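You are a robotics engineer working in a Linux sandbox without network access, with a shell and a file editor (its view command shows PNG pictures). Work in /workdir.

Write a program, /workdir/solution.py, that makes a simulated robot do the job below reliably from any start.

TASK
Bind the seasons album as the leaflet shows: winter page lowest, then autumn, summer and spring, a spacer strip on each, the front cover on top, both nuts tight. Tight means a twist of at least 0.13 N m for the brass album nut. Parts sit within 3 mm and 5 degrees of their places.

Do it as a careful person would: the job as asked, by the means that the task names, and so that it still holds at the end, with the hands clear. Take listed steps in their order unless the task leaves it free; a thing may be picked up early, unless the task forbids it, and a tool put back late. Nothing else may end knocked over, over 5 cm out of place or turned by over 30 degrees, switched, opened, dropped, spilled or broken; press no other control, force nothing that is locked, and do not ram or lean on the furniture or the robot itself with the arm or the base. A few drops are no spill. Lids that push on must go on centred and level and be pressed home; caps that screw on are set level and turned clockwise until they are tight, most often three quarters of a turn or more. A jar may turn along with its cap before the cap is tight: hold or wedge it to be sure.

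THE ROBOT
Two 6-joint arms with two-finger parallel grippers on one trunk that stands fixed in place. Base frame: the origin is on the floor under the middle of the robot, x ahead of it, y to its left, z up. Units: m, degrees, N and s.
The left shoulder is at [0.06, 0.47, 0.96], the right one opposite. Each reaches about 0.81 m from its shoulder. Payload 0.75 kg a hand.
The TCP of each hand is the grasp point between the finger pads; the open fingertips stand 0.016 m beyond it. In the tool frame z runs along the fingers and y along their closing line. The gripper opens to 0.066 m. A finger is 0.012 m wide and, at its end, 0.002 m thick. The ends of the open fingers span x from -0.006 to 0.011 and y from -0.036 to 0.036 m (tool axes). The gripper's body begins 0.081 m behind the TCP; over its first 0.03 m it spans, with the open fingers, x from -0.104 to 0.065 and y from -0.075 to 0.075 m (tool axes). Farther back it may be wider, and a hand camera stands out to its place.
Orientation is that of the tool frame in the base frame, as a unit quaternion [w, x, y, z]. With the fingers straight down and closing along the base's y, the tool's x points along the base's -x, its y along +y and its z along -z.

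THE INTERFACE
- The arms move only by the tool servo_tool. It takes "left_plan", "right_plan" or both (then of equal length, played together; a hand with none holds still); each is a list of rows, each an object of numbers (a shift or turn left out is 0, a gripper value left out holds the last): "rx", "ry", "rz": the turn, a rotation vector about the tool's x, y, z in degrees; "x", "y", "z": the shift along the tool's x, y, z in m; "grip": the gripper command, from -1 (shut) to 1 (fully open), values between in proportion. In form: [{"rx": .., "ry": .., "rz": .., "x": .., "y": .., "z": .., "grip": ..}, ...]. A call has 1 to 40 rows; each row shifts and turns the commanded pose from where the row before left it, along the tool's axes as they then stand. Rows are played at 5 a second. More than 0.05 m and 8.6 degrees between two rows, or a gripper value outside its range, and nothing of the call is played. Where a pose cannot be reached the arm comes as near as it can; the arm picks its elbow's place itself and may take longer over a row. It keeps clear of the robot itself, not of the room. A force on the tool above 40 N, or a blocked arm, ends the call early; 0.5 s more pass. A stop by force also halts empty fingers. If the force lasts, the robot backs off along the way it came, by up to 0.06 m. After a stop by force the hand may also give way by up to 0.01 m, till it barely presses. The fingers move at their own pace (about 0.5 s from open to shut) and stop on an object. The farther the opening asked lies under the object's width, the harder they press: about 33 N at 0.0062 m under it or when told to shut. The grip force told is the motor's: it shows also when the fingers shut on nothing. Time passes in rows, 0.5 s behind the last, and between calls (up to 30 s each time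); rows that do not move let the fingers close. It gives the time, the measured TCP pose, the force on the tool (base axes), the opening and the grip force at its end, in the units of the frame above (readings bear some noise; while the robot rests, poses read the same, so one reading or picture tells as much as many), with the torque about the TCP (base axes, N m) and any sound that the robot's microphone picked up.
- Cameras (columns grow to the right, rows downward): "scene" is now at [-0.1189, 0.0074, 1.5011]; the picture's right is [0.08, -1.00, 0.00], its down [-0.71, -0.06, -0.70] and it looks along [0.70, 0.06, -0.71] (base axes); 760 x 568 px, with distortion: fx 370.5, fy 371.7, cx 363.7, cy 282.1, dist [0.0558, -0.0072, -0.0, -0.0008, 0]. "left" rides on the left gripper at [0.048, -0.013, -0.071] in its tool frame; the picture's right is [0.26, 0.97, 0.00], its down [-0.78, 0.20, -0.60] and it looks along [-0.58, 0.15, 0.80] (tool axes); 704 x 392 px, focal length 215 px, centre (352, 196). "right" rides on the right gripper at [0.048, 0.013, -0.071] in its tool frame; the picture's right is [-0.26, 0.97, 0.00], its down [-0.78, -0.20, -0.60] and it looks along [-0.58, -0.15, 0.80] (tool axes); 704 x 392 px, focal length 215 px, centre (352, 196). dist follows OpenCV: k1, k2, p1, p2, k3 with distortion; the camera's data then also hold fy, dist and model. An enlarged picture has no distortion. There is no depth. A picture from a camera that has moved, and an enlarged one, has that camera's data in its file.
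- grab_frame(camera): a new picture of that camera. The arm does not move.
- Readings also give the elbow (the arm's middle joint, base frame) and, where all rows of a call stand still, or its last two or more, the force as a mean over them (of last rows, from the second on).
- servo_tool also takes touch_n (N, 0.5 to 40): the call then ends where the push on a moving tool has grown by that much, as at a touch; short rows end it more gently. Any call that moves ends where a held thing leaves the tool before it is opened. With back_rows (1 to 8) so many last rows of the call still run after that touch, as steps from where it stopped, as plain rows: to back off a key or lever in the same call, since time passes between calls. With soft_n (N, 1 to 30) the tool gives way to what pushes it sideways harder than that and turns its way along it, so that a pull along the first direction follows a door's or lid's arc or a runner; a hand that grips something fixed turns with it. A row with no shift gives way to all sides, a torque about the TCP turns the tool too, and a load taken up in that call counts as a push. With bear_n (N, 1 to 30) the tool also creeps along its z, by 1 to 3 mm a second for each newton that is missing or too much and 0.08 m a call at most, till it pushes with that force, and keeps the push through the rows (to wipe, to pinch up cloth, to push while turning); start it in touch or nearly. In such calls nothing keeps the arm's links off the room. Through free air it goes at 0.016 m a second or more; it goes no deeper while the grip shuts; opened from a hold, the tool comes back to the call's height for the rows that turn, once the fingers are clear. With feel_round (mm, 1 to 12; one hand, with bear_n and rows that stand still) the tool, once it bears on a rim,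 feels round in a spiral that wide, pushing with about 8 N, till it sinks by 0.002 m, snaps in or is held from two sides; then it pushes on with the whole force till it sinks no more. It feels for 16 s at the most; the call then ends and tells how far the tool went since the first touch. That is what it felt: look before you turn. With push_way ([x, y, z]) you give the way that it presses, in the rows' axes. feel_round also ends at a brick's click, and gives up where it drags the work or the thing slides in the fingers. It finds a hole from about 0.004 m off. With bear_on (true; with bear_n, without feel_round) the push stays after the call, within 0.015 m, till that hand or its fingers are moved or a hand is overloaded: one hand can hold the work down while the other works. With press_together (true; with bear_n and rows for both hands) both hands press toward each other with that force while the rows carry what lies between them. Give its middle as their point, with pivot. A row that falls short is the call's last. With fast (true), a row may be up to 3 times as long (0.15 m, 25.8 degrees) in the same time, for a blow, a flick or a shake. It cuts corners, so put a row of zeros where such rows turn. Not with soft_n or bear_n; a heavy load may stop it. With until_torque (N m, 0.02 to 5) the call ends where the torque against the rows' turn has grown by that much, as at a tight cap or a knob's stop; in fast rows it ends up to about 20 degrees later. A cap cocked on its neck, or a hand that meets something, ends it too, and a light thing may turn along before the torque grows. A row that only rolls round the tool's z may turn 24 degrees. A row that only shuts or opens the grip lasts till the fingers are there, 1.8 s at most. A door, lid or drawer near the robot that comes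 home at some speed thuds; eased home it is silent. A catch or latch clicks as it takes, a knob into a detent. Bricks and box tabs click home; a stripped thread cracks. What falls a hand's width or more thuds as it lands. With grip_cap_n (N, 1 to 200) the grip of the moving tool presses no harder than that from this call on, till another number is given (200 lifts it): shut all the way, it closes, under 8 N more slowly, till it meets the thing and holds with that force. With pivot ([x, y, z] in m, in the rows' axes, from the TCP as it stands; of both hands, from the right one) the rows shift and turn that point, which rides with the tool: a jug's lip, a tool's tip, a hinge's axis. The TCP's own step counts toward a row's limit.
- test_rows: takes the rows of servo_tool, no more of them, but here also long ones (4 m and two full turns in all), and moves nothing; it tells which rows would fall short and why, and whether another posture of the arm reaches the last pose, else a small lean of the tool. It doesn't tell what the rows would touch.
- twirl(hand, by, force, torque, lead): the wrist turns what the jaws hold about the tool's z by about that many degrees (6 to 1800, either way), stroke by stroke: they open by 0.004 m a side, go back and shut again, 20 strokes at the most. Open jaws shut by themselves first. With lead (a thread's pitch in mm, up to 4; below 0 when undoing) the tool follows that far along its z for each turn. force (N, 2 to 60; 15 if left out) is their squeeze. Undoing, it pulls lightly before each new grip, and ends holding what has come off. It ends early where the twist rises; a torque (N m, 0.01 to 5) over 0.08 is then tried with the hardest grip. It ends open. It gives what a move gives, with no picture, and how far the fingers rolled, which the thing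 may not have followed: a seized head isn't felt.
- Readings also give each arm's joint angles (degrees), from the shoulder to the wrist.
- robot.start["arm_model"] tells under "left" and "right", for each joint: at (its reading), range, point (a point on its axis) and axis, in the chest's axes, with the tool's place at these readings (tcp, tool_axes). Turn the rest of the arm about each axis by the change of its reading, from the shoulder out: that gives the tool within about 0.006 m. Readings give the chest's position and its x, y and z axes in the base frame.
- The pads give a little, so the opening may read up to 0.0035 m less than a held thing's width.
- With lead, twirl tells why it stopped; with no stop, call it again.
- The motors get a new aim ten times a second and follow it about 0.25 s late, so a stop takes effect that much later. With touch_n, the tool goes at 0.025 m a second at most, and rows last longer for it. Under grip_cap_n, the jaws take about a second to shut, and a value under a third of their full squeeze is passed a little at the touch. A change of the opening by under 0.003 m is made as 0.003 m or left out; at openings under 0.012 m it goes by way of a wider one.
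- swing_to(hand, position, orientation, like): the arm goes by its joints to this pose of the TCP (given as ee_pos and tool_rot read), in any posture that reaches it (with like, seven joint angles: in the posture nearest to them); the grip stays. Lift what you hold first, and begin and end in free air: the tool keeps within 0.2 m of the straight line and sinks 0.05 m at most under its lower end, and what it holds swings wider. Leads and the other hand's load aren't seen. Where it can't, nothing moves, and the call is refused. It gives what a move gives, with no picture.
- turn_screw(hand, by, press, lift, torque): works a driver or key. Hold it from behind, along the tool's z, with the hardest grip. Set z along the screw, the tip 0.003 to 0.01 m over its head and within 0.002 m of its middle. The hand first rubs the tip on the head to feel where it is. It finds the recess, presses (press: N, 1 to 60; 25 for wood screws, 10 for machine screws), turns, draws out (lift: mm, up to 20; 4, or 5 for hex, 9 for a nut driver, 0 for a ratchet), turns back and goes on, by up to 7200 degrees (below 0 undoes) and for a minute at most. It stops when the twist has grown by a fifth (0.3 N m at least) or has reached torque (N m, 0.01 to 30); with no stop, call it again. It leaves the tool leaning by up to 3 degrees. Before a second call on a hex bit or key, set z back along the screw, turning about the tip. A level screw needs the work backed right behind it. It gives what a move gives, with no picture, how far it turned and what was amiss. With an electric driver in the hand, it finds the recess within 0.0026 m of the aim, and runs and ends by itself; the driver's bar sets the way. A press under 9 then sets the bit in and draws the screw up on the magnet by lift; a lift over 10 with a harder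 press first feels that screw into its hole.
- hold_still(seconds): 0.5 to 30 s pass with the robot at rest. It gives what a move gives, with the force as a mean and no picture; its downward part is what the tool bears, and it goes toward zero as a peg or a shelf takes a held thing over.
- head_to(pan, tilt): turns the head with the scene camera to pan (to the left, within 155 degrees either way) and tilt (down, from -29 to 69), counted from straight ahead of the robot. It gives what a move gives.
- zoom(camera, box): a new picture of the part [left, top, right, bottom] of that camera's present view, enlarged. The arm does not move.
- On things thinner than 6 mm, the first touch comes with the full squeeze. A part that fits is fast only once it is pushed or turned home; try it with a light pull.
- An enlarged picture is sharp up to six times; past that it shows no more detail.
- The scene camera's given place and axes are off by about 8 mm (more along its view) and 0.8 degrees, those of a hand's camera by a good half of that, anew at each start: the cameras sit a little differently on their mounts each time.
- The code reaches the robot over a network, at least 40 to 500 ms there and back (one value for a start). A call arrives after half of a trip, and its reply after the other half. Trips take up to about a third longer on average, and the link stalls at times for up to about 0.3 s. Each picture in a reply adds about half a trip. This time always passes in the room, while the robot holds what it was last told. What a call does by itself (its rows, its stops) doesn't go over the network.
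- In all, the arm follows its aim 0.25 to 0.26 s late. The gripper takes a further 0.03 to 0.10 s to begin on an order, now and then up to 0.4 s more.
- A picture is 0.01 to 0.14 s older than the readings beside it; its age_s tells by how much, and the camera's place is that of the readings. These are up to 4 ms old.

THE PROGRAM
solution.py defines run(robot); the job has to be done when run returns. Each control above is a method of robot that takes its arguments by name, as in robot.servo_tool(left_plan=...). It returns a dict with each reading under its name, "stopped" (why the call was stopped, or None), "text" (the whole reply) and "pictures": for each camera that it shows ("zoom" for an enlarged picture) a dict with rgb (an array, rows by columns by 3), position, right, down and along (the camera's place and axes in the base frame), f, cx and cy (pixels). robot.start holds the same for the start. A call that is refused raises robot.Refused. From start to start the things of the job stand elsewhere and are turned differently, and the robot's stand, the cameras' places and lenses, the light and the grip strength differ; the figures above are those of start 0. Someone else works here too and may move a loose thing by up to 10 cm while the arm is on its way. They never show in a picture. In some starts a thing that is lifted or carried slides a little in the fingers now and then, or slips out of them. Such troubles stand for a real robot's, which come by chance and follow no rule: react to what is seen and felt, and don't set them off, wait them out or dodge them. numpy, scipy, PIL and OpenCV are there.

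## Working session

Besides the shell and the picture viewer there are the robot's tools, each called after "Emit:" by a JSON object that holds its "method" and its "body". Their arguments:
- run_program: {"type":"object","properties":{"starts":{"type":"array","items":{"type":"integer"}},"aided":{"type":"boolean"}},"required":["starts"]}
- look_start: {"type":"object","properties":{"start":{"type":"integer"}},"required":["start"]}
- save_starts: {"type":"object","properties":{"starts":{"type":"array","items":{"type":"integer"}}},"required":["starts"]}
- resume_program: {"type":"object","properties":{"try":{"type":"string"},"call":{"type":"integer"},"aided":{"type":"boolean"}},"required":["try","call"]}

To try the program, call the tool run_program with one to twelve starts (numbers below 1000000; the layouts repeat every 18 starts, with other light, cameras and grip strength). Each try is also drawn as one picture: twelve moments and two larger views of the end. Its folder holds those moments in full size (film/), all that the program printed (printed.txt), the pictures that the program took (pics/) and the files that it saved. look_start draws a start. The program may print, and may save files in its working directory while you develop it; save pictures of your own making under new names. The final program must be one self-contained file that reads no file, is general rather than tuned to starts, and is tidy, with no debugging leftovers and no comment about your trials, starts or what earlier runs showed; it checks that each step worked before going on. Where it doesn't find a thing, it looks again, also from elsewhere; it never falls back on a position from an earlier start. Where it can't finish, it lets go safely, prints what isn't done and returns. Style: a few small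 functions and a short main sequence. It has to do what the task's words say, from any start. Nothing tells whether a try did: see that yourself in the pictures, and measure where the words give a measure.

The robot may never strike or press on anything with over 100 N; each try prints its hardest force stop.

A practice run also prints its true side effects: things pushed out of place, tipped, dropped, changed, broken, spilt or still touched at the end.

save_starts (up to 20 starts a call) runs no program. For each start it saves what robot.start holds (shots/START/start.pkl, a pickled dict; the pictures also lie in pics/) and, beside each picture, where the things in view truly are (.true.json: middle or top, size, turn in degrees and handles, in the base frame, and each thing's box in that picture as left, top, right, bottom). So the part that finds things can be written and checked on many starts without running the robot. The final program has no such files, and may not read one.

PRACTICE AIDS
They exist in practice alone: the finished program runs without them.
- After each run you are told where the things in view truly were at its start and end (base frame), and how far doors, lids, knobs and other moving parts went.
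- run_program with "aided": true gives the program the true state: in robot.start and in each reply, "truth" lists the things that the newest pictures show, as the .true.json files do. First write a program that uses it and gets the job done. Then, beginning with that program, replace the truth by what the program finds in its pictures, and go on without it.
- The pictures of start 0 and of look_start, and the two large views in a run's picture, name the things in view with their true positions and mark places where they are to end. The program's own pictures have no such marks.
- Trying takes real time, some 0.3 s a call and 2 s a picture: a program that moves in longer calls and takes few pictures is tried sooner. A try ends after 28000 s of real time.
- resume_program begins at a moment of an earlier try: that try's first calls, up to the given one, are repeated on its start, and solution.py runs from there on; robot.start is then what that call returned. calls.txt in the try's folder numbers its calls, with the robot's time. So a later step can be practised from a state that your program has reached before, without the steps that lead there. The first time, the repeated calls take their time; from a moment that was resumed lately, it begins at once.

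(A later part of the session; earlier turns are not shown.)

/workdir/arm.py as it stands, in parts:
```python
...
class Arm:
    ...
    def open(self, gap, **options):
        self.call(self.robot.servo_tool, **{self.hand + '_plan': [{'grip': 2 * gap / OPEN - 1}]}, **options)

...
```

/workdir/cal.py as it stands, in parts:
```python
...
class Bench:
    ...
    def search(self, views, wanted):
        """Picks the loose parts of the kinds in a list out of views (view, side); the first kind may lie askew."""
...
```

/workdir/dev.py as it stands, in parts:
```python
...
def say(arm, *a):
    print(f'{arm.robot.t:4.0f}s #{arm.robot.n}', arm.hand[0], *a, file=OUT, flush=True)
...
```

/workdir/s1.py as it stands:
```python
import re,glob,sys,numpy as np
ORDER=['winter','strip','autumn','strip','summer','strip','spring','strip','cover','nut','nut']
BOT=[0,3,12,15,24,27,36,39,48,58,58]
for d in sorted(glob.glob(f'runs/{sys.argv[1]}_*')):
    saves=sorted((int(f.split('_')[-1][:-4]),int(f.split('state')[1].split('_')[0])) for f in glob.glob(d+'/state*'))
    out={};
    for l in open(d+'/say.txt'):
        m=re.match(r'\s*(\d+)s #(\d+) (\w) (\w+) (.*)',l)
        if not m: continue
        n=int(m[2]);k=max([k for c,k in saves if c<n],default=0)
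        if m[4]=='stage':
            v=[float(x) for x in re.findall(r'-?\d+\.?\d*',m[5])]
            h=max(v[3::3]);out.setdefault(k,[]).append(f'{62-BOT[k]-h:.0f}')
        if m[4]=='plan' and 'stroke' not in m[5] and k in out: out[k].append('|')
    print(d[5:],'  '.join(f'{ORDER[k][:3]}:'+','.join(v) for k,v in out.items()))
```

Emit:
{"method": "run_program", "body": {"starts": [0,3,4,5,6,10,12,13], "aided": false}}

```text
start 0: the program ran to its end; ended at 1980 s after 855 calls; force stops 0; side effects: none; picture: runs/025_start0/film.png
truly, at the start (base frame, m): winter page middle [0.494, 0.385, 0.763], turned -90.0 degrees; spacer strip middle [0.606, -0.085, 0.753], turned -90.0 degrees; autumn page middle [0.606, 0.22, 0.763], turned -90.0 degrees; spacer strip middle [0.606, -0.14, 0.753], turned -90.0 degrees; summer page middle [0.606, 0.385, 0.763], turned -90.0 degrees; spacer strip middle [0.606, -0.195, 0.753], turned -90.0 degrees; spring page middle [0.494, -0.12, 0.763], turned -90.0 degrees; spacer strip middle [0.606, -0.25, 0.753], turned -90.0 degrees; album front cover middle [0.477, 0.161, 0.763], turned 97.0 degrees; brass album nut middle [0.504, -0.24, 0.754], turned -90.0 degrees; brass album nut middle [0.492, -0.288, 0.754], turned 77.0 degrees; album board middle [0.546, 0.05, 0.748], turned -90.0 degrees; album back cover middle [0.606, 0.05, 0.782], turned -90.0 degrees
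truly, at the end (base frame, m): winter page middle [0.606, 0.05, 0.759], turned -90.0 degrees; spacer strip middle [0.606, 0.106, 0.796], turned -90.0 degrees; autumn page middle [0.606, 0.05, 0.771], turned -90.0 degrees; spacer strip middle [0.606, 0.106, 0.784], turned -90.0 degrees; summer page middle [0.605, 0.05, 0.783], turned -90.0 degrees; spacer strip middle [0.606, 0.106, 0.772], turned -90.0 degrees; spring page middle [0.606, 0.05, 0.795], turned -90.0 degrees; spacer strip middle [0.606, 0.106, 0.76], turned -90.0 degrees; album front cover middle [0.606, 0.05, 0.808], turned -90.0 degrees; brass album nut middle [0.636, 0.106, 0.81], turned -84.0 degrees; brass album nut middle [0.576, 0.106, 0.81], turned 157.0 degrees; half-made scrapbook page middle [0.54, -0.645, 0.74], its own corners [[0.456, -0.58, 0.74], [0.475, -0.729, 0.74], [0.624, -0.71, 0.74], [0.605, -0.561, 0.74]], 100% lying open; card offcut middle [0.475, 0.74, 0.741], turned -125.0 degrees
Once more, as the autumn is not where it should be.
Once more, as the strip is not where it should be.
The album is bound.

start 3: the program ran to its end; ended at 1684 s after 763 calls; force stops 0; side effects: none; picture: runs/025_start3/film.png
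truly, at the start (base frame, m): winter page middle [0.394, 0.285, 0.763], turned -90.0 degrees; spacer strip middle [0.506, -0.185, 0.753], turned -90.0 degrees; autumn page middle [0.506, 0.12, 0.763], turned -90.0 degrees; spacer strip middle [0.506, -0.24, 0.753], turned -90.0 degrees; summer page middle [0.506, 0.285, 0.763], turned -90.0 degrees; spacer strip middle [0.506, -0.295, 0.753], turned -90.0 degrees; spring page middle [0.394, -0.22, 0.763], turned -90.0 degrees; spacer strip middle [0.506, -0.35, 0.753], turned -90.0 degrees; album front cover middle [0.394, 0.12, 0.764], turned -90.0 degrees; brass album nut middle [0.404, -0.34, 0.754], turned -90.0 degrees; brass album nut middle [0.404, -0.4, 0.754], turned -90.0 degrees; album board middle [0.446, -0.05, 0.748], turned -90.0 degrees; album back cover middle [0.506, -0.05, 0.782], turned -90.0 degrees; album leaflet middle [0.674, 0.01, 0.876], turned -90.0 degrees; ink pad middle [0.67, 0.37, 0.748], turned -90.0 degrees; word stamp middle [0.62, -0.28, 0.777], turned -90.0 degrees
truly, at the end (base frame, m): winter page middle [0.507, -0.05, 0.759], turned -90.0 degrees; spacer strip middle [0.506, 0.006, 0.76], turned -90.0 degrees; autumn page middle [0.506, -0.05, 0.771], turned -90.0 degrees; spacer strip middle [0.506, 0.006, 0.772], turned -90.0 degrees; summer page middle [0.506, -0.05, 0.783], turned -90.0 degrees; spacer strip middle [0.506, 0.006, 0.784], turned -90.0 degrees; spring page middle [0.506, -0.05, 0.795], turned -90.0 degrees; spacer strip middle [0.506, 0.006, 0.796], turned -90.0 degrees; album front cover middle [0.506, -0.05, 0.808], turned -90.0 degrees; brass album nut middle [0.476, 0.006, 0.81], turned -170.0 degrees; brass album nut middle [0.536, 0.006,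 0.81], turned 16.0 degrees; card offcut middle [0.375, 0.64, 0.741], turned -125.0 degrees; glitter jar middle [0.47, 0.66, 0.768], turned -80.0 degrees; chipboard tag middle [0.594, -0.52, 0.8], turned -90.0 degrees; glue bottle middle [0.55, 0.65, 0.8], turned -110.0 degrees; chipboard tag middle [0.616, -0.52, 0.8], turned -90.0 degrees
Once more, as the strip did not go over the posts.
The album is bound.

start 4: the program ran to its end; ended at 1780 s after 913 calls; force stops 0; side effects: none; picture: runs/025_start4/film.png
truly, at the start (base frame, m): winter page middle [0.444, 0.285, 0.763], turned -90.0 degrees; spacer strip middle [0.556, -0.185, 0.753], turned -90.0 degrees; autumn page middle [0.556, 0.12, 0.763], turned -90.0 degrees; spacer strip middle [0.556, -0.24, 0.753], turned -90.0 degrees; summer page middle [0.556, 0.285, 0.763], turned -90.0 degrees; spacer strip middle [0.556, -0.295, 0.753], turned -90.0 degrees; spring page middle [0.444, -0.22, 0.763], turned -90.0 degrees; spacer strip middle [0.556, -0.35, 0.753], turned -90.0 degrees; album front cover middle [0.444, 0.12, 0.764], turned -90.0 degrees; brass album nut middle [0.436, -0.344, 0.754], turned 14.0 degrees; brass album nut middle [0.454, -0.4, 0.754], turned -90.0 degrees; album board middle [0.496, -0.05, 0.748], turned -90.0 degrees; album back cover middle [0.556, -0.05, 0.782], turned -90.0 degrees; album leaflet middle [0.724, 0.01, 0.876], turned -90.0 degrees; ink pad middle [0.72, 0.37, 0.748], turned -90.0 degrees; craft mat middle [0.72, -0.03, 0.741], turned -90.0 degrees
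truly, at the end (base frame, m): winter page middle [0.556, -0.051, 0.759], turned -90.0 degrees; spacer strip middle [0.556, 0.005, 0.76], turned 90.0 degrees; autumn page middle [0.556, -0.051, 0.771], turned -90.0 degrees; spacer strip middle [0.556, 0.005, 0.772], turned 90.0 degrees; summer page middle [0.556, -0.051, 0.783], turned -90.0 degrees; spacer strip middle [0.556, 0.005, 0.784], turned 90.0 degrees; spring page middle [0.556, -0.051, 0.795], turned -90.0 degrees; spacer strip middle [0.556, 0.005, 0.796], turned 90.0 degrees; album front cover middle [0.555, -0.05, 0.808], turned -91.0 degrees; brass album nut middle [0.526, 0.006, 0.81], turned 106.0 degrees; brass album nut middle [0.586, 0.006, 0.81], turned -149.0 degrees; card offcut middle [0.425, 0.64, 0.741], turned -125.0 degrees; glitter jar middle [0.52, 0.66, 0.768], turned -80.0 degrees; glue bottle middle [0.6, 0.65, 0.8], turned -110.0 degrees; chipboard tag middle [0.644, -0.52, 0.8], turned -90.0 degrees; half-made scrapbook page middle [0.49, -0.745, 0.74], its own corners [[0.406, -0.68, 0.74], [0.424, -0.829, 0.74], [0.573, -0.811, 0.74], [0.555, -0.662, 0.74]], 100% lying open
The album is bound.

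start 5: the program ran to its end; ended at 1510 s after 680 calls; force stops 0; side effects: none; picture: runs/025_start5/film.png
truly, at the start (base frame, m): winter page middle [0.394, 0.485, 0.763], turned -90.0 degrees; spacer strip middle [0.506, 0.015, 0.753], turned -90.0 degrees; autumn page middle [0.506, 0.32, 0.763], turned -90.0 degrees; spacer strip middle [0.506, -0.04, 0.753], turned -90.0 degrees; summer page middle [0.506, 0.485, 0.763], turned -90.0 degrees; spacer strip middle [0.506, -0.095, 0.753], turned -90.0 degrees; spring page middle [0.394, -0.02, 0.763], turned -90.0 degrees; spacer strip middle [0.506, -0.15, 0.753], turned -90.0 degrees; album front cover middle [0.394, 0.32, 0.764], turned -90.0 degrees; brass album nut middle [0.404, -0.14, 0.754], turned -90.0 degrees; brass album nut middle [0.407, -0.177, 0.754], turned -90.0 degrees; album board middle [0.446, 0.15, 0.748], turned -90.0 degrees; album back cover middle [0.506, 0.15, 0.782], turned -90.0 degrees; word stamp middle [0.62, -0.08, 0.777], turned -90.0 degrees; word stamp middle [0.62, -0.18, 0.777], turned -90.0 degrees; ink pad middle [0.67, 0.57, 0.748], turned -90.0 degrees
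truly, at the end (base frame, m): winter page middle [0.506, 0.15, 0.759], turned -90.0 degrees; spacer strip middle [0.506, 0.207, 0.76], turned -90.0 degrees; autumn page middle [0.505, 0.151, 0.771], turned -90.0 degrees; spacer strip middle [0.506, 0.206, 0.796], turned 90.0 degrees; summer page middle [0.505, 0.151, 0.783], turned -90.0 degrees; spacer strip middle [0.506, 0.207, 0.772], turned -90.0 degrees; spring page middle [0.506, 0.151, 0.795], turned -90.0 degrees; spacer strip middle [0.506, 0.207, 0.784], turned -90.0 degrees; album front cover middle [0.506, 0.151, 0.808], turned -90.0 degrees; brass album nut middle [0.536, 0.206, 0.81], turned -138.0 degrees; brass album nut middle [0.476, 0.206, 0.81], turned 21.0 degrees; half-made scrapbook page middle [0.44, -0.545, 0.74], its own corners [[0.356, -0.48, 0.74], [0.374, -0.629, 0.74], [0.523, -0.611, 0.74], [0.505, -0.462, 0.74]], 100% lying open; flat card middle [0.609, -0.49, 0.8], turned 0.0 degrees; flat card middle [0.631, -0.49, 0.8], turned 0.0 degrees; flat card middle [0.647, -0.49, 0.8], turned 180.0 degrees; chipboard tag middle [0.594, -0.32, 0.8], turned -90.0 degrees
The album is bound.

start 6: the program ran to its end; ended at 1403 s after 675 calls; force stops 0; side effects: none; picture: runs/025_start6/film.png
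truly, at the start (base frame, m): winter page middle [0.344, 0.285, 0.763], turned -90.0 degrees; spacer strip middle [0.456, -0.185, 0.753], turned -90.0 degrees; autumn page middle [0.456, 0.12, 0.763], turned -90.0 degrees; spacer strip middle [0.456, -0.24, 0.753], turned -90.0 degrees; summer page middle [0.456, 0.285, 0.763], turned -90.0 degrees; spacer strip middle [0.456, -0.295, 0.753], turned -90.0 degrees; spring page middle [0.344, -0.22, 0.763], turned -90.0 degrees; spacer strip middle [0.456, -0.35, 0.753], turned -90.0 degrees; album front cover middle [0.344, 0.12, 0.764], turned -90.0 degrees; brass album nut middle [0.354, -0.34, 0.754], turned -90.0 degrees; brass album nut middle [0.354, -0.4, 0.754], turned -90.0 degrees; album board middle [0.396, -0.05, 0.748], turned -90.0 degrees; album back cover middle [0.456, -0.05, 0.782], turned -90.0 degrees; album leaflet middle [0.624, 0.01, 0.876], turned -90.0 degrees; word stamp middle [0.57, -0.28, 0.777], turned -90.0 degrees; craft mat middle [0.62, -0.03, 0.741], turned -90.0 degrees
truly, at the end (base frame, m): winter page middle [0.456, -0.05, 0.759], turned -90.0 degrees; spacer strip middle [0.457, 0.006, 0.76], turned -90.0 degrees; autumn page middle [0.457, -0.049, 0.771], turned -90.0 degrees; spacer strip middle [0.456, 0.006, 0.772], turned -90.0 degrees; summer page middle [0.456, -0.05, 0.783], turned -90.0 degrees; spacer strip middle [0.457, 0.006, 0.784], turned -90.0 degrees; spring page middle [0.457, -0.05, 0.795], turned -90.0 degrees; spacer strip middle [0.456, 0.006, 0.796], turned -90.0 degrees; album front cover middle [0.457, -0.049, 0.808], turned -90.0 degrees; brass album nut middle [0.486, 0.006, 0.81], turned -176.0 degrees; brass album nut middle [0.426, 0.006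, 0.81], turned -174.0 degrees; card offcut middle [0.325, 0.64, 0.741], turned -125.0 degrees; glitter jar middle [0.42, 0.66, 0.768], turned -80.0 degrees; chipboard tag middle [0.545, -0.52, 0.8], turned -90.0 degrees; glue bottle middle [0.5, 0.65, 0.8], turned -110.0 degrees; chipboard tag middle [0.567, -0.52, 0.8], turned -90.0 degrees
Once more, as the strip did not go over the posts.
The album is bound.

start 10: the program ran to its end; ended at 1548 s after 709 calls; force stops 0; side effects: none; picture: runs/025_start10/film.png
truly, at the start (base frame, m): winter page middle [0.294, 0.285, 0.763], turned -90.0 degrees; spacer strip middle [0.406, -0.185, 0.753], turned -90.0 degrees; autumn page middle [0.406, 0.12, 0.763], turned -90.0 degrees; spacer strip middle [0.406, -0.24, 0.753], turned -90.0 degrees; summer page middle [0.406, 0.285, 0.763], turned -90.0 degrees; spacer strip middle [0.406, -0.295, 0.753], turned -90.0 degrees; spring page middle [0.294, -0.22, 0.763], turned -90.0 degrees; spacer strip middle [0.406, -0.35, 0.753], turned -90.0 degrees; album front cover middle [0.294, 0.12, 0.764], turned -90.0 degrees; brass album nut middle [0.304, -0.34, 0.754], turned -90.0 degrees; brass album nut middle [0.304, -0.4, 0.754], turned -90.0 degrees; album board middle [0.346, -0.05, 0.748], turned -90.0 degrees; album back cover middle [0.406, -0.05, 0.782], turned -90.0 degrees; album leaflet middle [0.574, 0.01, 0.876], turned -90.0 degrees; word stamp middle [0.52, -0.28, 0.777], turned -90.0 degrees; craft mat middle [0.57, -0.03, 0.741], turned -90.0 degrees
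truly, at the end (base frame, m): winter page middle [0.407, -0.051, 0.759], turned -90.0 degrees; spacer strip middle [0.407, 0.006, 0.784], turned 90.0 degrees; autumn page middle [0.407, -0.051, 0.771], turned -90.0 degrees; spacer strip middle [0.407, 0.005, 0.76], turned -90.0 degrees; summer page middle [0.407, -0.05, 0.783], turned -90.0 degrees; spacer strip middle [0.407, 0.005, 0.772], turned -90.0 degrees; spring page middle [0.407, -0.051, 0.795], turned -90.0 degrees; spacer strip middle [0.408, 0.006, 0.796], turned -90.0 degrees; album front cover middle [0.408, -0.05, 0.808], turned -90.0 degrees; brass album nut middle [0.437, 0.005, 0.81], turned 161.0 degrees; brass album nut middle [0.377, 0.005, 0.81], turned 171.0 degrees; chipboard tag middle [0.495, -0.52, 0.8], turned -90.0 degrees; chipboard tag middle [0.517, -0.52, 0.8], turned -90.0 degrees; glitter jar middle [0.37, 0.66, 0.768], turned -80.0 degrees; card offcut middle [0.275, 0.64, 0.741], turned -125.0 degrees; glue bottle middle [0.45, 0.65, 0.8], turned -110.0 degrees
Once more, as the strip is not where it should be.
Once more, as the left arm was stopped (stopped in row 7 (left hand): the held thing left the tool; the commanded pose is now the measured one).
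The album is bound.

start 12: the program ran to its end; ended at 1926 s after 726 calls; force stops 0; side effects: none; picture: runs/025_start12/film.png
truly, at the start (base frame, m): winter page middle [0.394, 0.385, 0.763], turned -90.0 degrees; spacer strip middle [0.506, -0.085, 0.753], turned -90.0 degrees; autumn page middle [0.506, 0.22, 0.763], turned -90.0 degrees; spacer strip middle [0.506, -0.14, 0.753], turned -90.0 degrees; summer page middle [0.506, 0.385, 0.763], turned -90.0 degrees; spacer strip middle [0.506, -0.195, 0.753], turned -90.0 degrees; spring page middle [0.394, -0.12, 0.763], turned -90.0 degrees; spacer strip middle [0.506, -0.25, 0.753], turned -90.0 degrees; album front cover middle [0.394, 0.22, 0.764], turned -90.0 degrees; brass album nut middle [0.406, -0.229, 0.754], turned -26.0 degrees; brass album nut middle [0.404, -0.3, 0.754], turned -90.0 degrees; album board middle [0.446, 0.05, 0.748], turned -90.0 degrees; album back cover middle [0.506, 0.05, 0.782], turned -90.0 degrees; album leaflet middle [0.674, 0.11, 0.876], turned -90.0 degrees; word stamp middle [0.62, -0.18, 0.777], turned -90.0 degrees; craft mat middle [0.67, 0.07, 0.741], turned -90.0 degrees
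truly, at the end (base frame, m): winter page middle [0.506, 0.05, 0.759], turned -90.0 degrees; spacer strip middle [0.506, 0.106, 0.796], turned 90.0 degrees; autumn page middle [0.506, 0.05, 0.771], turned -90.0 degrees; spacer strip middle [0.506, 0.106, 0.772], turned 90.0 degrees; summer page middle [0.506, 0.05, 0.783], turned -90.0 degrees; spacer strip middle [0.506, 0.106, 0.76], turned 90.0 degrees; spring page middle [0.506, 0.05, 0.795], turned -90.0 degrees; spacer strip middle [0.506, 0.106, 0.784], turned 90.0 degrees; album front cover middle [0.506, 0.05, 0.808], turned -90.0 degrees; brass album nut middle [0.536, 0.106, 0.81], turned 46.0 degrees; brass album nut middle [0.476, 0.106, 0.81], turned 6.0 degrees; half-made scrapbook page middle [0.44, -0.645, 0.74], its own corners [[0.356, -0.58, 0.74], [0.374, -0.729, 0.74], [0.523, -0.711, 0.74], [0.505, -0.562, 0.74]], 100% lying open; chipboard tag middle [0.594, -0.42, 0.8], turned -90.0 degrees; card offcut middle [0.375, 0.74, 0.741], turned -125.0 degrees; flat card middle [0.609, -0.59, 0.8], turned 0.0 degrees; chipboard tag middle [0.616, -0.42, 0.8], turned -90.0 degrees
The album is bound.

start 13: the program ran to its end; ended at 1672 s after 729 calls; force stops 0; side effects: none; picture: runs/025_start13/film.png
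truly, at the start (base frame, m): winter page middle [0.444, 0.435, 0.763], turned -90.0 degrees; spacer strip middle [0.556, -0.035, 0.753], turned -90.0 degrees; autumn page middle [0.556, 0.27, 0.763], turned -90.0 degrees; spacer strip middle [0.556, -0.09, 0.753], turned -90.0 degrees; summer page middle [0.556, 0.435, 0.763], turned -90.0 degrees; spacer strip middle [0.556, -0.145, 0.753], turned -90.0 degrees; spring page middle [0.444, -0.07, 0.763], turned -90.0 degrees; spacer strip middle [0.556, -0.2, 0.753], turned -90.0 degrees; album front cover middle [0.428, 0.286, 0.764], turned 92.0 degrees; brass album nut middle [0.454, -0.19, 0.754], turned -90.0 degrees; brass album nut middle [0.441, -0.268, 0.754], turned 159.0 degrees; album board middle [0.496, 0.1, 0.748], turned -90.0 degrees; album back cover middle [0.556, 0.1, 0.782], turned -90.0 degrees; album leaflet middle [0.724, 0.16, 0.876], turned -90.0 degrees; ink pad middle [0.72, 0.52, 0.748], turned -90.0 degrees
truly, at the end (base frame, m): winter page middle [0.557, 0.1, 0.759], turned -90.0 degrees; spacer strip middle [0.556, 0.156, 0.796], turned 90.0 degrees; autumn page middle [0.556, 0.1, 0.771], turned -90.0 degrees; spacer strip middle [0.556, 0.156, 0.784], turned -90.0 degrees; summer page middle [0.556, 0.1, 0.783], turned -90.0 degrees; spacer strip middle [0.556, 0.156, 0.76], turned -90.0 degrees; spring page middle [0.556, 0.1, 0.795], turned -90.0 degrees; spacer strip middle [0.556, 0.156, 0.772], turned -90.0 degrees; album front cover middle [0.556, 0.1, 0.808], turned -90.0 degrees; brass album nut middle [0.586, 0.156, 0.81], turned -40.0 degrees; brass album nut middle [0.526, 0.156, 0.81], turned -130.0 degrees; half-made scrapbook page middle [0.49, -0.595,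 0.74], its own corners [[0.406, -0.53, 0.74], [0.425, -0.679, 0.74], [0.574, -0.66, 0.74], [0.555, -0.511, 0.74]], 100% lying open; flat card middle [0.659, -0.54, 0.8], turned 0.0 degrees; chipboard tag middle [0.645, -0.37, 0.8], turned -90.0 degrees; card offcut middle [0.425, 0.79, 0.741], turned -125.0 degrees; flat card middle [0.681, -0.54, 0.8], turned 0.0 degrees
The album is bound.
```

```bash
cd /workdir && cat > s6.py <<'E'
import re,glob,sys,numpy as np
for d in sorted(glob.glob(f'runs/{sys.argv[1]}_*')):
    out=[];worst=0
    for l in open(d+'/say.txt'):
        if 'plan stroke' in l: out.append('\n   '+l.split('plan stroke')[1].strip()+':');continue
        if 'TROUBLE' in l and out: out.append('TROUBLE')
        m=re.search(r'stroke (\d+) ([\d.]+) turned (-?\d+) (\S+) \[(.*?)\](.*)',l)
        if not m: continue
        o=norm=np.hypot(*map(float,m[5].split()[:2]))
        if float(m[4])>5.85 or 'stopped' in l: out.append(f'{m[4]}{"F" if m[2]=="0.2" else ""}{"!" if "stopped" in l else ""}'+(f'({o:.0f})' if o>2.5 else ''))
    print(d[5:],' '.join(out))
E
python3 s6.py 025; python3 s1.py 025
```

```text
025_start0 
   80 lean 41: 5.94 6.02! 6.10F 6.18F 6.18! 
   100 lean 28: 5.88 5.96 6.04 6.10! 6.18F 6.26F 6.27!
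025_start10 
   120 lean 20: 5.86! 5.94F 6.02F 6.02! 6.03! 6.11F 6.20F 6.24! 
   170 lean 10: 5.87 5.95 6.03 6.07! 6.15F! 6.23F 6.23!
025_start12 
   120 lean 20: 5.87 5.95 6.03! 6.11F 6.19F 6.20! 
   170 lean 10: 5.88 5.90! 5.98F 6.06F 6.07! 6.07! 6.15F! 6.23F! 6.24!
025_start13 
   110 lean 28: 5.88 5.96 6.04 6.04! 6.12F! 6.20F 6.20! 
   170 lean 10: 5.87 5.95 6.03 6.06! 6.14F 6.22F 6.22!
025_start3 
   80 lean 35: 5.86 5.95! 6.03F 6.11F! 6.13! 
   100 lean 28: 5.87 5.96 6.00! 6.08F 6.16F 6.17!
025_start4 
   70 lean 46: 5.87 5.96 6.04 6.07! 6.15F 6.23F 6.31! 
   90 lean 35: 5.89 5.98! 6.06F 6.14F 6.14!
025_start5 
   170 lean 10: 5.87 5.96 6.04 6.06! 6.14F 6.22F 6.23! 
   170 lean 0: 5.87 5.88! 5.96F 6.04F 6.10!
025_start6 
   100 lean 28: 5.87 5.95! 6.03F 6.08F! 6.10! 
   140 lean 14: 5.87 5.96 5.98! 6.06F 6.14F 6.15!
025_start0 win:6,13,21,29,38,46,54,61  str:4,12,21,31,41,51,59  aut:5,11,10,11,18,24,28,32,36,39,43,44,43,42  str:4,14,27,36,43,45  sum:4,10,16,23,29,36  str:4,18,29,36  spr:5,11,17,23,26  str:4,15,24  cov:5,12,15  nut:0,0,0,5  nut:4
025_start10 win:-1,4,10,18,25,33,39,46,53,59  str:7,11,11,16,28,42,56,59  aut:4,6,12,15,17,21,26,30,37,41,44,48  str:9,11,11,11,18,28,38,47  sum:6,12,20,26,33,39  str:4,9,19,33  spr:5,11,19,26  str:5,10,11,11,11,11,20  cov:2,-1,4,11,14  nut:-1,4  nut:1,4
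025_start12 win:5,14,22,31,38,47,56,62  str:4,11,20,30,41,52,58  aut:4,11,21,29,37,44,50  str:6,16,26,38,47  sum:4,11,18,24,32,38  str:4,14,24,36  spr:1,2,10,12,17,23  str:4,15,22  cov:5,11,11,12,12,15  nut:4  nut:4
025_start13 win:4,10,17,23,29,34,39,44,50,56,61  str:5,14,25,35,47,58  aut:5,10,11,11,10,17,25,33,40,47,50  str:5,15,26,39,48  sum:6,10,18,26,33,38  str:4,15,25,36  spr:2,7,11,15,18,18,24  str:5,11,11,11,18,24  cov:5,13  nut:4  nut:-0,4
025_start3 win:5,14,22,32,42,51,59,63  str:2,12,11,17,29,41,53,60  aut:3,10,18,27,36,43,51  str:5,19,30,40,46  sum:6,13,19,26,34,39  str:6,18,31,35  spr:6,12,19,27  str:6,18,25  cov:4,11,15  nut:-1,2  nut:-0,4
025_start4 win:3,10,12,19,25,30,35,42,51,57,62  str:3,15,19,23,33,39,50,59  aut:2,3,10,12,20,30,38,46,51  str:4,12,12,18,29,40,47  sum:5,14,22,28,38  str:1,6,17,15,13,16,15,15,26,16,25,29,30,36  spr:4,12,19,27  str:-0,5,11,12,20,24  cov:-0,3,11,15  nut:4  nut:5
025_start5 win:3,11,12,12,12,12,17,26,34,42,53,62  str:4,16,28,39,50,60  aut:1,5,12,19,26,33,40,47,51  str:5,13,23,35,46  sum:6,12,21,28,36  str:6,15,27,36  spr:4,11,17,24  str:1,5,16,25  cov:2,2,2,5,11,14  nut:6  nut:5
025_start6 win:4,12,13,20,29,37,47,54,62  str:0,0,4,11,25,37,50,58  aut:7,19,29,38,46,50  str:7,12,13,21,34,46  sum:3,10,17,24,31,38  str:5,17,28,35  spr:4,13,19,27  str:4,16,24  cov:4,11,13,15  nut:5  nut:4
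```

```bash
cd /workdir && ls && cat mk.sh && wc -l kin.py dev.py vis.py arm.py cal.py plan.py job.py drop.py && cat kin.py dev.py drop.py dev0.py
```

```text
__pycache__
a1.py
a2.py
a3.py
a4.py
a5.py
a6.py
an1.py
an2.py
an3.py
an4.py
arm.py
body.py
cal.py
cal1.pkl
cal3.pkl
cal8.pkl
dbg.py
dev.py
dev0.py
drop.py
e2.py
ed.py
exp.py
job.py
kin.py
lg.py
mk.sh
mont.py
n1.py
n2.py
o0.txt
o1.txt
old
p1.py
p2.py
p3.py
p4.py
pics
plan.py
pr.sh
q1.py
q2.py
q3.py
q4.py
rect.py
runs
s1.py
s2.py
s3.py
s4.py
s5.py
s6.py
say.txt
see.py
shots
solution.py
start0
t1.py
t2.py
t3.py
t4.py
t5.py
t6.py
t7.py
t8.py
t9.py
v
vis.py
#!/bin/bash
cat "$@" | grep -v '^from \(kin\|vis\|see\|arm\|plan\|cal\|dev0\) import' > solution.py; python3 -m py_compile solution.py && wc -l solution.py
  134 kin.py
   40 dev.py
  241 vis.py
  182 arm.py
  264 cal.py
  105 plan.py
  275 job.py
   27 drop.py
 1268 total
"""Binds the seasons album with two soft, loosely calibrated arms.

The scene camera maps the parts, and each arm is calibrated against that map through its own camera.
Every part is then picked, measured in the fingers, lined up over the posts and lowered.
Lengths are in metres and angles in radians, unless a name or comment says otherwise.
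"""
from contextlib import suppress
from functools import cached_property

import cv2
import numpy as np
from numpy.linalg import inv, norm
from scipy.optimize import least_squares
from scipy.spatial.transform import Rotation


class Trouble(Exception):
    """A step that didn't work."""


# ---------------------------------------------------------------- poses

def rot_z(a):
    return np.array([[np.cos(a), -np.sin(a), 0], [np.sin(a), np.cos(a), 0], [0, 0, 1]])


def rot_y(a):
    return np.array([[np.cos(a), 0, np.sin(a)], [0, 1, 0], [-np.sin(a), 0, np.cos(a)]])


def pose(R=np.eye(3), p=0):
    T = np.eye(4)
    T[:3, :3], T[:3, 3] = R, p
    return T


def shift(x=0, y=0, z=0):
    return pose(p=[x, y, z])


def twist(d):
    return pose(cv2.Rodrigues(np.array(d[3:], float))[0], d[:3])


def untwist(T):
    return np.r_[T[:3, 3], Rotation.from_matrix(T[:3, :3]).as_rotvec()]


def apply(T, points):
    return points @ T[:3, :3].T + T[:3, 3]


def unit(v):
    return v / (norm(v, axis=-1, keepdims=True) + 1e-12)


def block(x, y, z, step=.01):
    """Points that fill a box."""
    axes = [np.linspace(a, b, int(np.ceil((b - a) / step)) + 1) for a, b in (x, y, z)]
    return np.stack(np.meshgrid(*axes), -1).reshape(-1, 3)


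def heading(T):
    return np.arctan2(T[1, 0], T[0, 0])


def levelled(T):
    return pose(rot_z(heading(T)), T[:3, 3])


def pointing(azimuth, lean):
    """A hand whose fingers point down, leaning out toward an azimuth with its camera behind."""
    return rot_z(azimuth) @ rot_y(np.pi - lean)


# ---------------------------------------------------------------- the arms' geometry

SIDE = {'left': 1, 'right': -1}
LINKS = np.array([[0, 0, 0], [.05955, 0, .3], [0, 0, 0], [0, 0, .3], [0, 0, 0], [0, 0, .2]])
TIP = shift(.0025, 0, .016)     # the point between the fingers' ends, from the TCP
OPEN = .066


def shoulder(hand):
    return np.array([.06, .47 * SIDE[hand], .96])


def chain(hand, q):
    """The TCP's pose, and each joint's place and axis."""
    R, p, places, axes = np.eye(3), shoulder(hand), [], []
    for k, (angle, link) in enumerate(zip(q, LINKS)):
        bends = k in (1, 2, 4)
        places.append(p)
        axes.append(R[:, 1 if bends else 2])
        R = R @ (rot_y(angle) if bends else rot_z(angle))
        p = p + R @ link
    return pose(R, p), np.array(places), np.array(axes)


def forward(hand, q):
    return chain(hand, q)[0]


def inverse(hand, T):
    """Joint angles for a TCP pose; beyond its reach the arm is stretched out."""
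    wrist = T[:3, 3] - LINKS[5, 2] * T[:3, 2] - shoulder(hand)
    upper, fore, crank = norm(LINKS[1]), LINKS[3, 2], np.arctan2(LINKS[1, 0], LINKS[1, 2])
    yaw = np.arctan2(wrist[1], wrist[0])
    bend = np.arccos(np.clip((wrist @ wrist - upper ** 2 - fore ** 2) / (2 * upper * fore), -1, 1))
    lift = np.arctan2(norm(wrist[:2]), wrist[2]) - np.arctan2(fore * np.sin(bend), upper + fore * np.cos(bend))
    M = (rot_z(yaw) @ rot_y(lift + bend)).T @ T[:3, :3]
    return np.array([yaw, lift - crank, bend + crank, np.arctan2(M[1, 2], M[0, 2]),
                     np.arccos(np.clip(M[2, 2], -1, 1)), np.arctan2(M[2, 1], -M[2, 0])])


def weight_torque(hand, q):
    """What the arm's own weight asks of each joint, roughly (N m)."""
    T, places, axes = chain(hand, q)
    masses = np.array([.8, .7, .7]) * (np.array([1, 2, 5]) >= np.arange(6)[:, None])
    centres = np.array([places[1:3].mean(0), places[3:5].mean(0), apply(T, np.array([-.01, 0, -.12]))])
    moment = masses @ centres - masses.sum(1)[:, None] * places
    return 9.8 * (moment[:, 0] * axes[:, 1] - moment[:, 1] * axes[:, 0])


def true_tip(hand, q, errors):
    """Where the fingertips truly are, given the joints' offsets and sag and the shoulder's shift."""
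    q = q + errors[:6] + errors[6:12] * weight_torque(hand, q)
    return shift(*errors[12:15]) @ forward(hand, q) @ TIP


def read_pose(reply, hand):
    return pose(Rotation.from_quat(np.roll(reply[hand + '_tool_rot'], -1)).as_matrix(), reply[hand + '_ee_pos'])


from cal import *
import pickle, time
LOG = []; OUT = open('say.txt', 'w')
np.set_printoptions(precision=2, suppress=True, linewidth=200)
MD = np.array([1e3, 1e3, 1e3, 57.3, 57.3, 57.3])
def log(*a):
    LOG.append(pickle.dumps(a))
def say(arm, *a):
    print(f'{arm.robot.t:4.0f}s #{arm.robot.n}', arm.hand[0], *a, file=OUT, flush=True)
def dump():
    pickle.dump(LOG, open('log.pkl', 'wb'))
def state(bench):
    return dict(album=bench.album, head=bench.head.errors, bound=bench.bound, arms=[(a.errors, a.mount, a.extra, a.aim, a.way) for a in bench.arms])
class Counted:
    def __init__(self, robot): self.__dict__.update(robot=robot, n=0, t=0)
    def __getattr__(self, name):
        a = getattr(self.robot, name)
        if name in ('start', 'Refused'): return a
        def call(**kw):
            self.n += 1
            r = a(**kw); self.t = r.get('t', self.t)
            return r
        return call
def save(bench, k):
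    R = bench.head.robot
    d = dict(k=k, album=bench.album, bound=bench.bound, before=(bench.before.picture, bench.before.T), head={a: b for a, b in vars(bench.head).items() if a != 'robot'},
             arms=[{a: b for a, b in vars(arm).items() if a != 'robot'} for arm in bench.arms])
    pickle.dump(d, open(f'state{k}_{R.n}.pkl', 'wb'))
def restore(robot, path):
    d = pickle.load(open(path, 'rb'))
    bench = Bench.__new__(Bench); bench.head = Head.__new__(Head); bench.arms = [Arm.__new__(Arm) for _ in SIDE]
    for o, v in zip([bench.head] + bench.arms, [d['head']] + d['arms']): vars(o).update(v, robot=robot)
    bench.album, bench.bound, bench.loose = d['album'], d['bound'], []
    if 'before' in d: bench.now = bench.before = View(*d['before'])
    return bench, d['k']
def truth(arm):
    if not arm.robot.start.get('truth') and not globals().get('AIDED'): return ''
    t = arm.robot.grab_frame(camera=arm.hand).get('truth')
    t = t['things'] if isinstance(t, dict) else t
    return [(x['centre'], x.get('yaw'), x.get('tilt')) for x in (t or []) if 'nut' in x['name'] and x['centre'][2] > .79]


_carry, _rng, _dropped = Load.carry, None, set()
def carry(self, place, height):
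    global _rng
    arm, k = self.arm, len(self.bench.bound)
    if _rng is None: _rng = np.random.default_rng(int(abs(arm.robot.start['pictures']['scene']['position'][0]) * 1e6))
    if not arm.robot.start.get('truth') or k in _dropped or _rng.random() < .35:
        return _carry(self, place, height)
    _dropped.add(k)
    play = arm.play
    def cut(path, *a, **kw):
        n = max(3, int(len(path) * _rng.uniform(.3, 1)))
        play(path[:n], *a, **kw)
        T = self.T
        arm.open(arm.gap + .008)
        arm.call(arm.robot.hold_still, seconds=1)
        t = arm.robot.zoom(camera='scene', box=[150, 100, 610, 420]).get('truth')
        t = t['things'] if isinstance(t, dict) else t
        name = {'strip': 'strip', 'cover': 'front', 'nut': 'nut'}.get(self.kind, self.kind)
        t = sorted((x for x in t if name in x['name']), key=lambda x: norm(np.array(x['centre']) - T[:3, 3]))[:1]
        say(arm, 'DROP', self.kind, n, len(path), (inv(self.bench.album) @ T)[:3, 3] * 1e3, [(x['centre'], x.get('yaw'), x.get('tilt')) for x in t])
        raise Trouble('of a test drop')
    arm.play = cut
    try: _carry(self, place, height)
    finally: del arm.play
Load.carry = carry
def say(*a): pass
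def log(*a): pass
```

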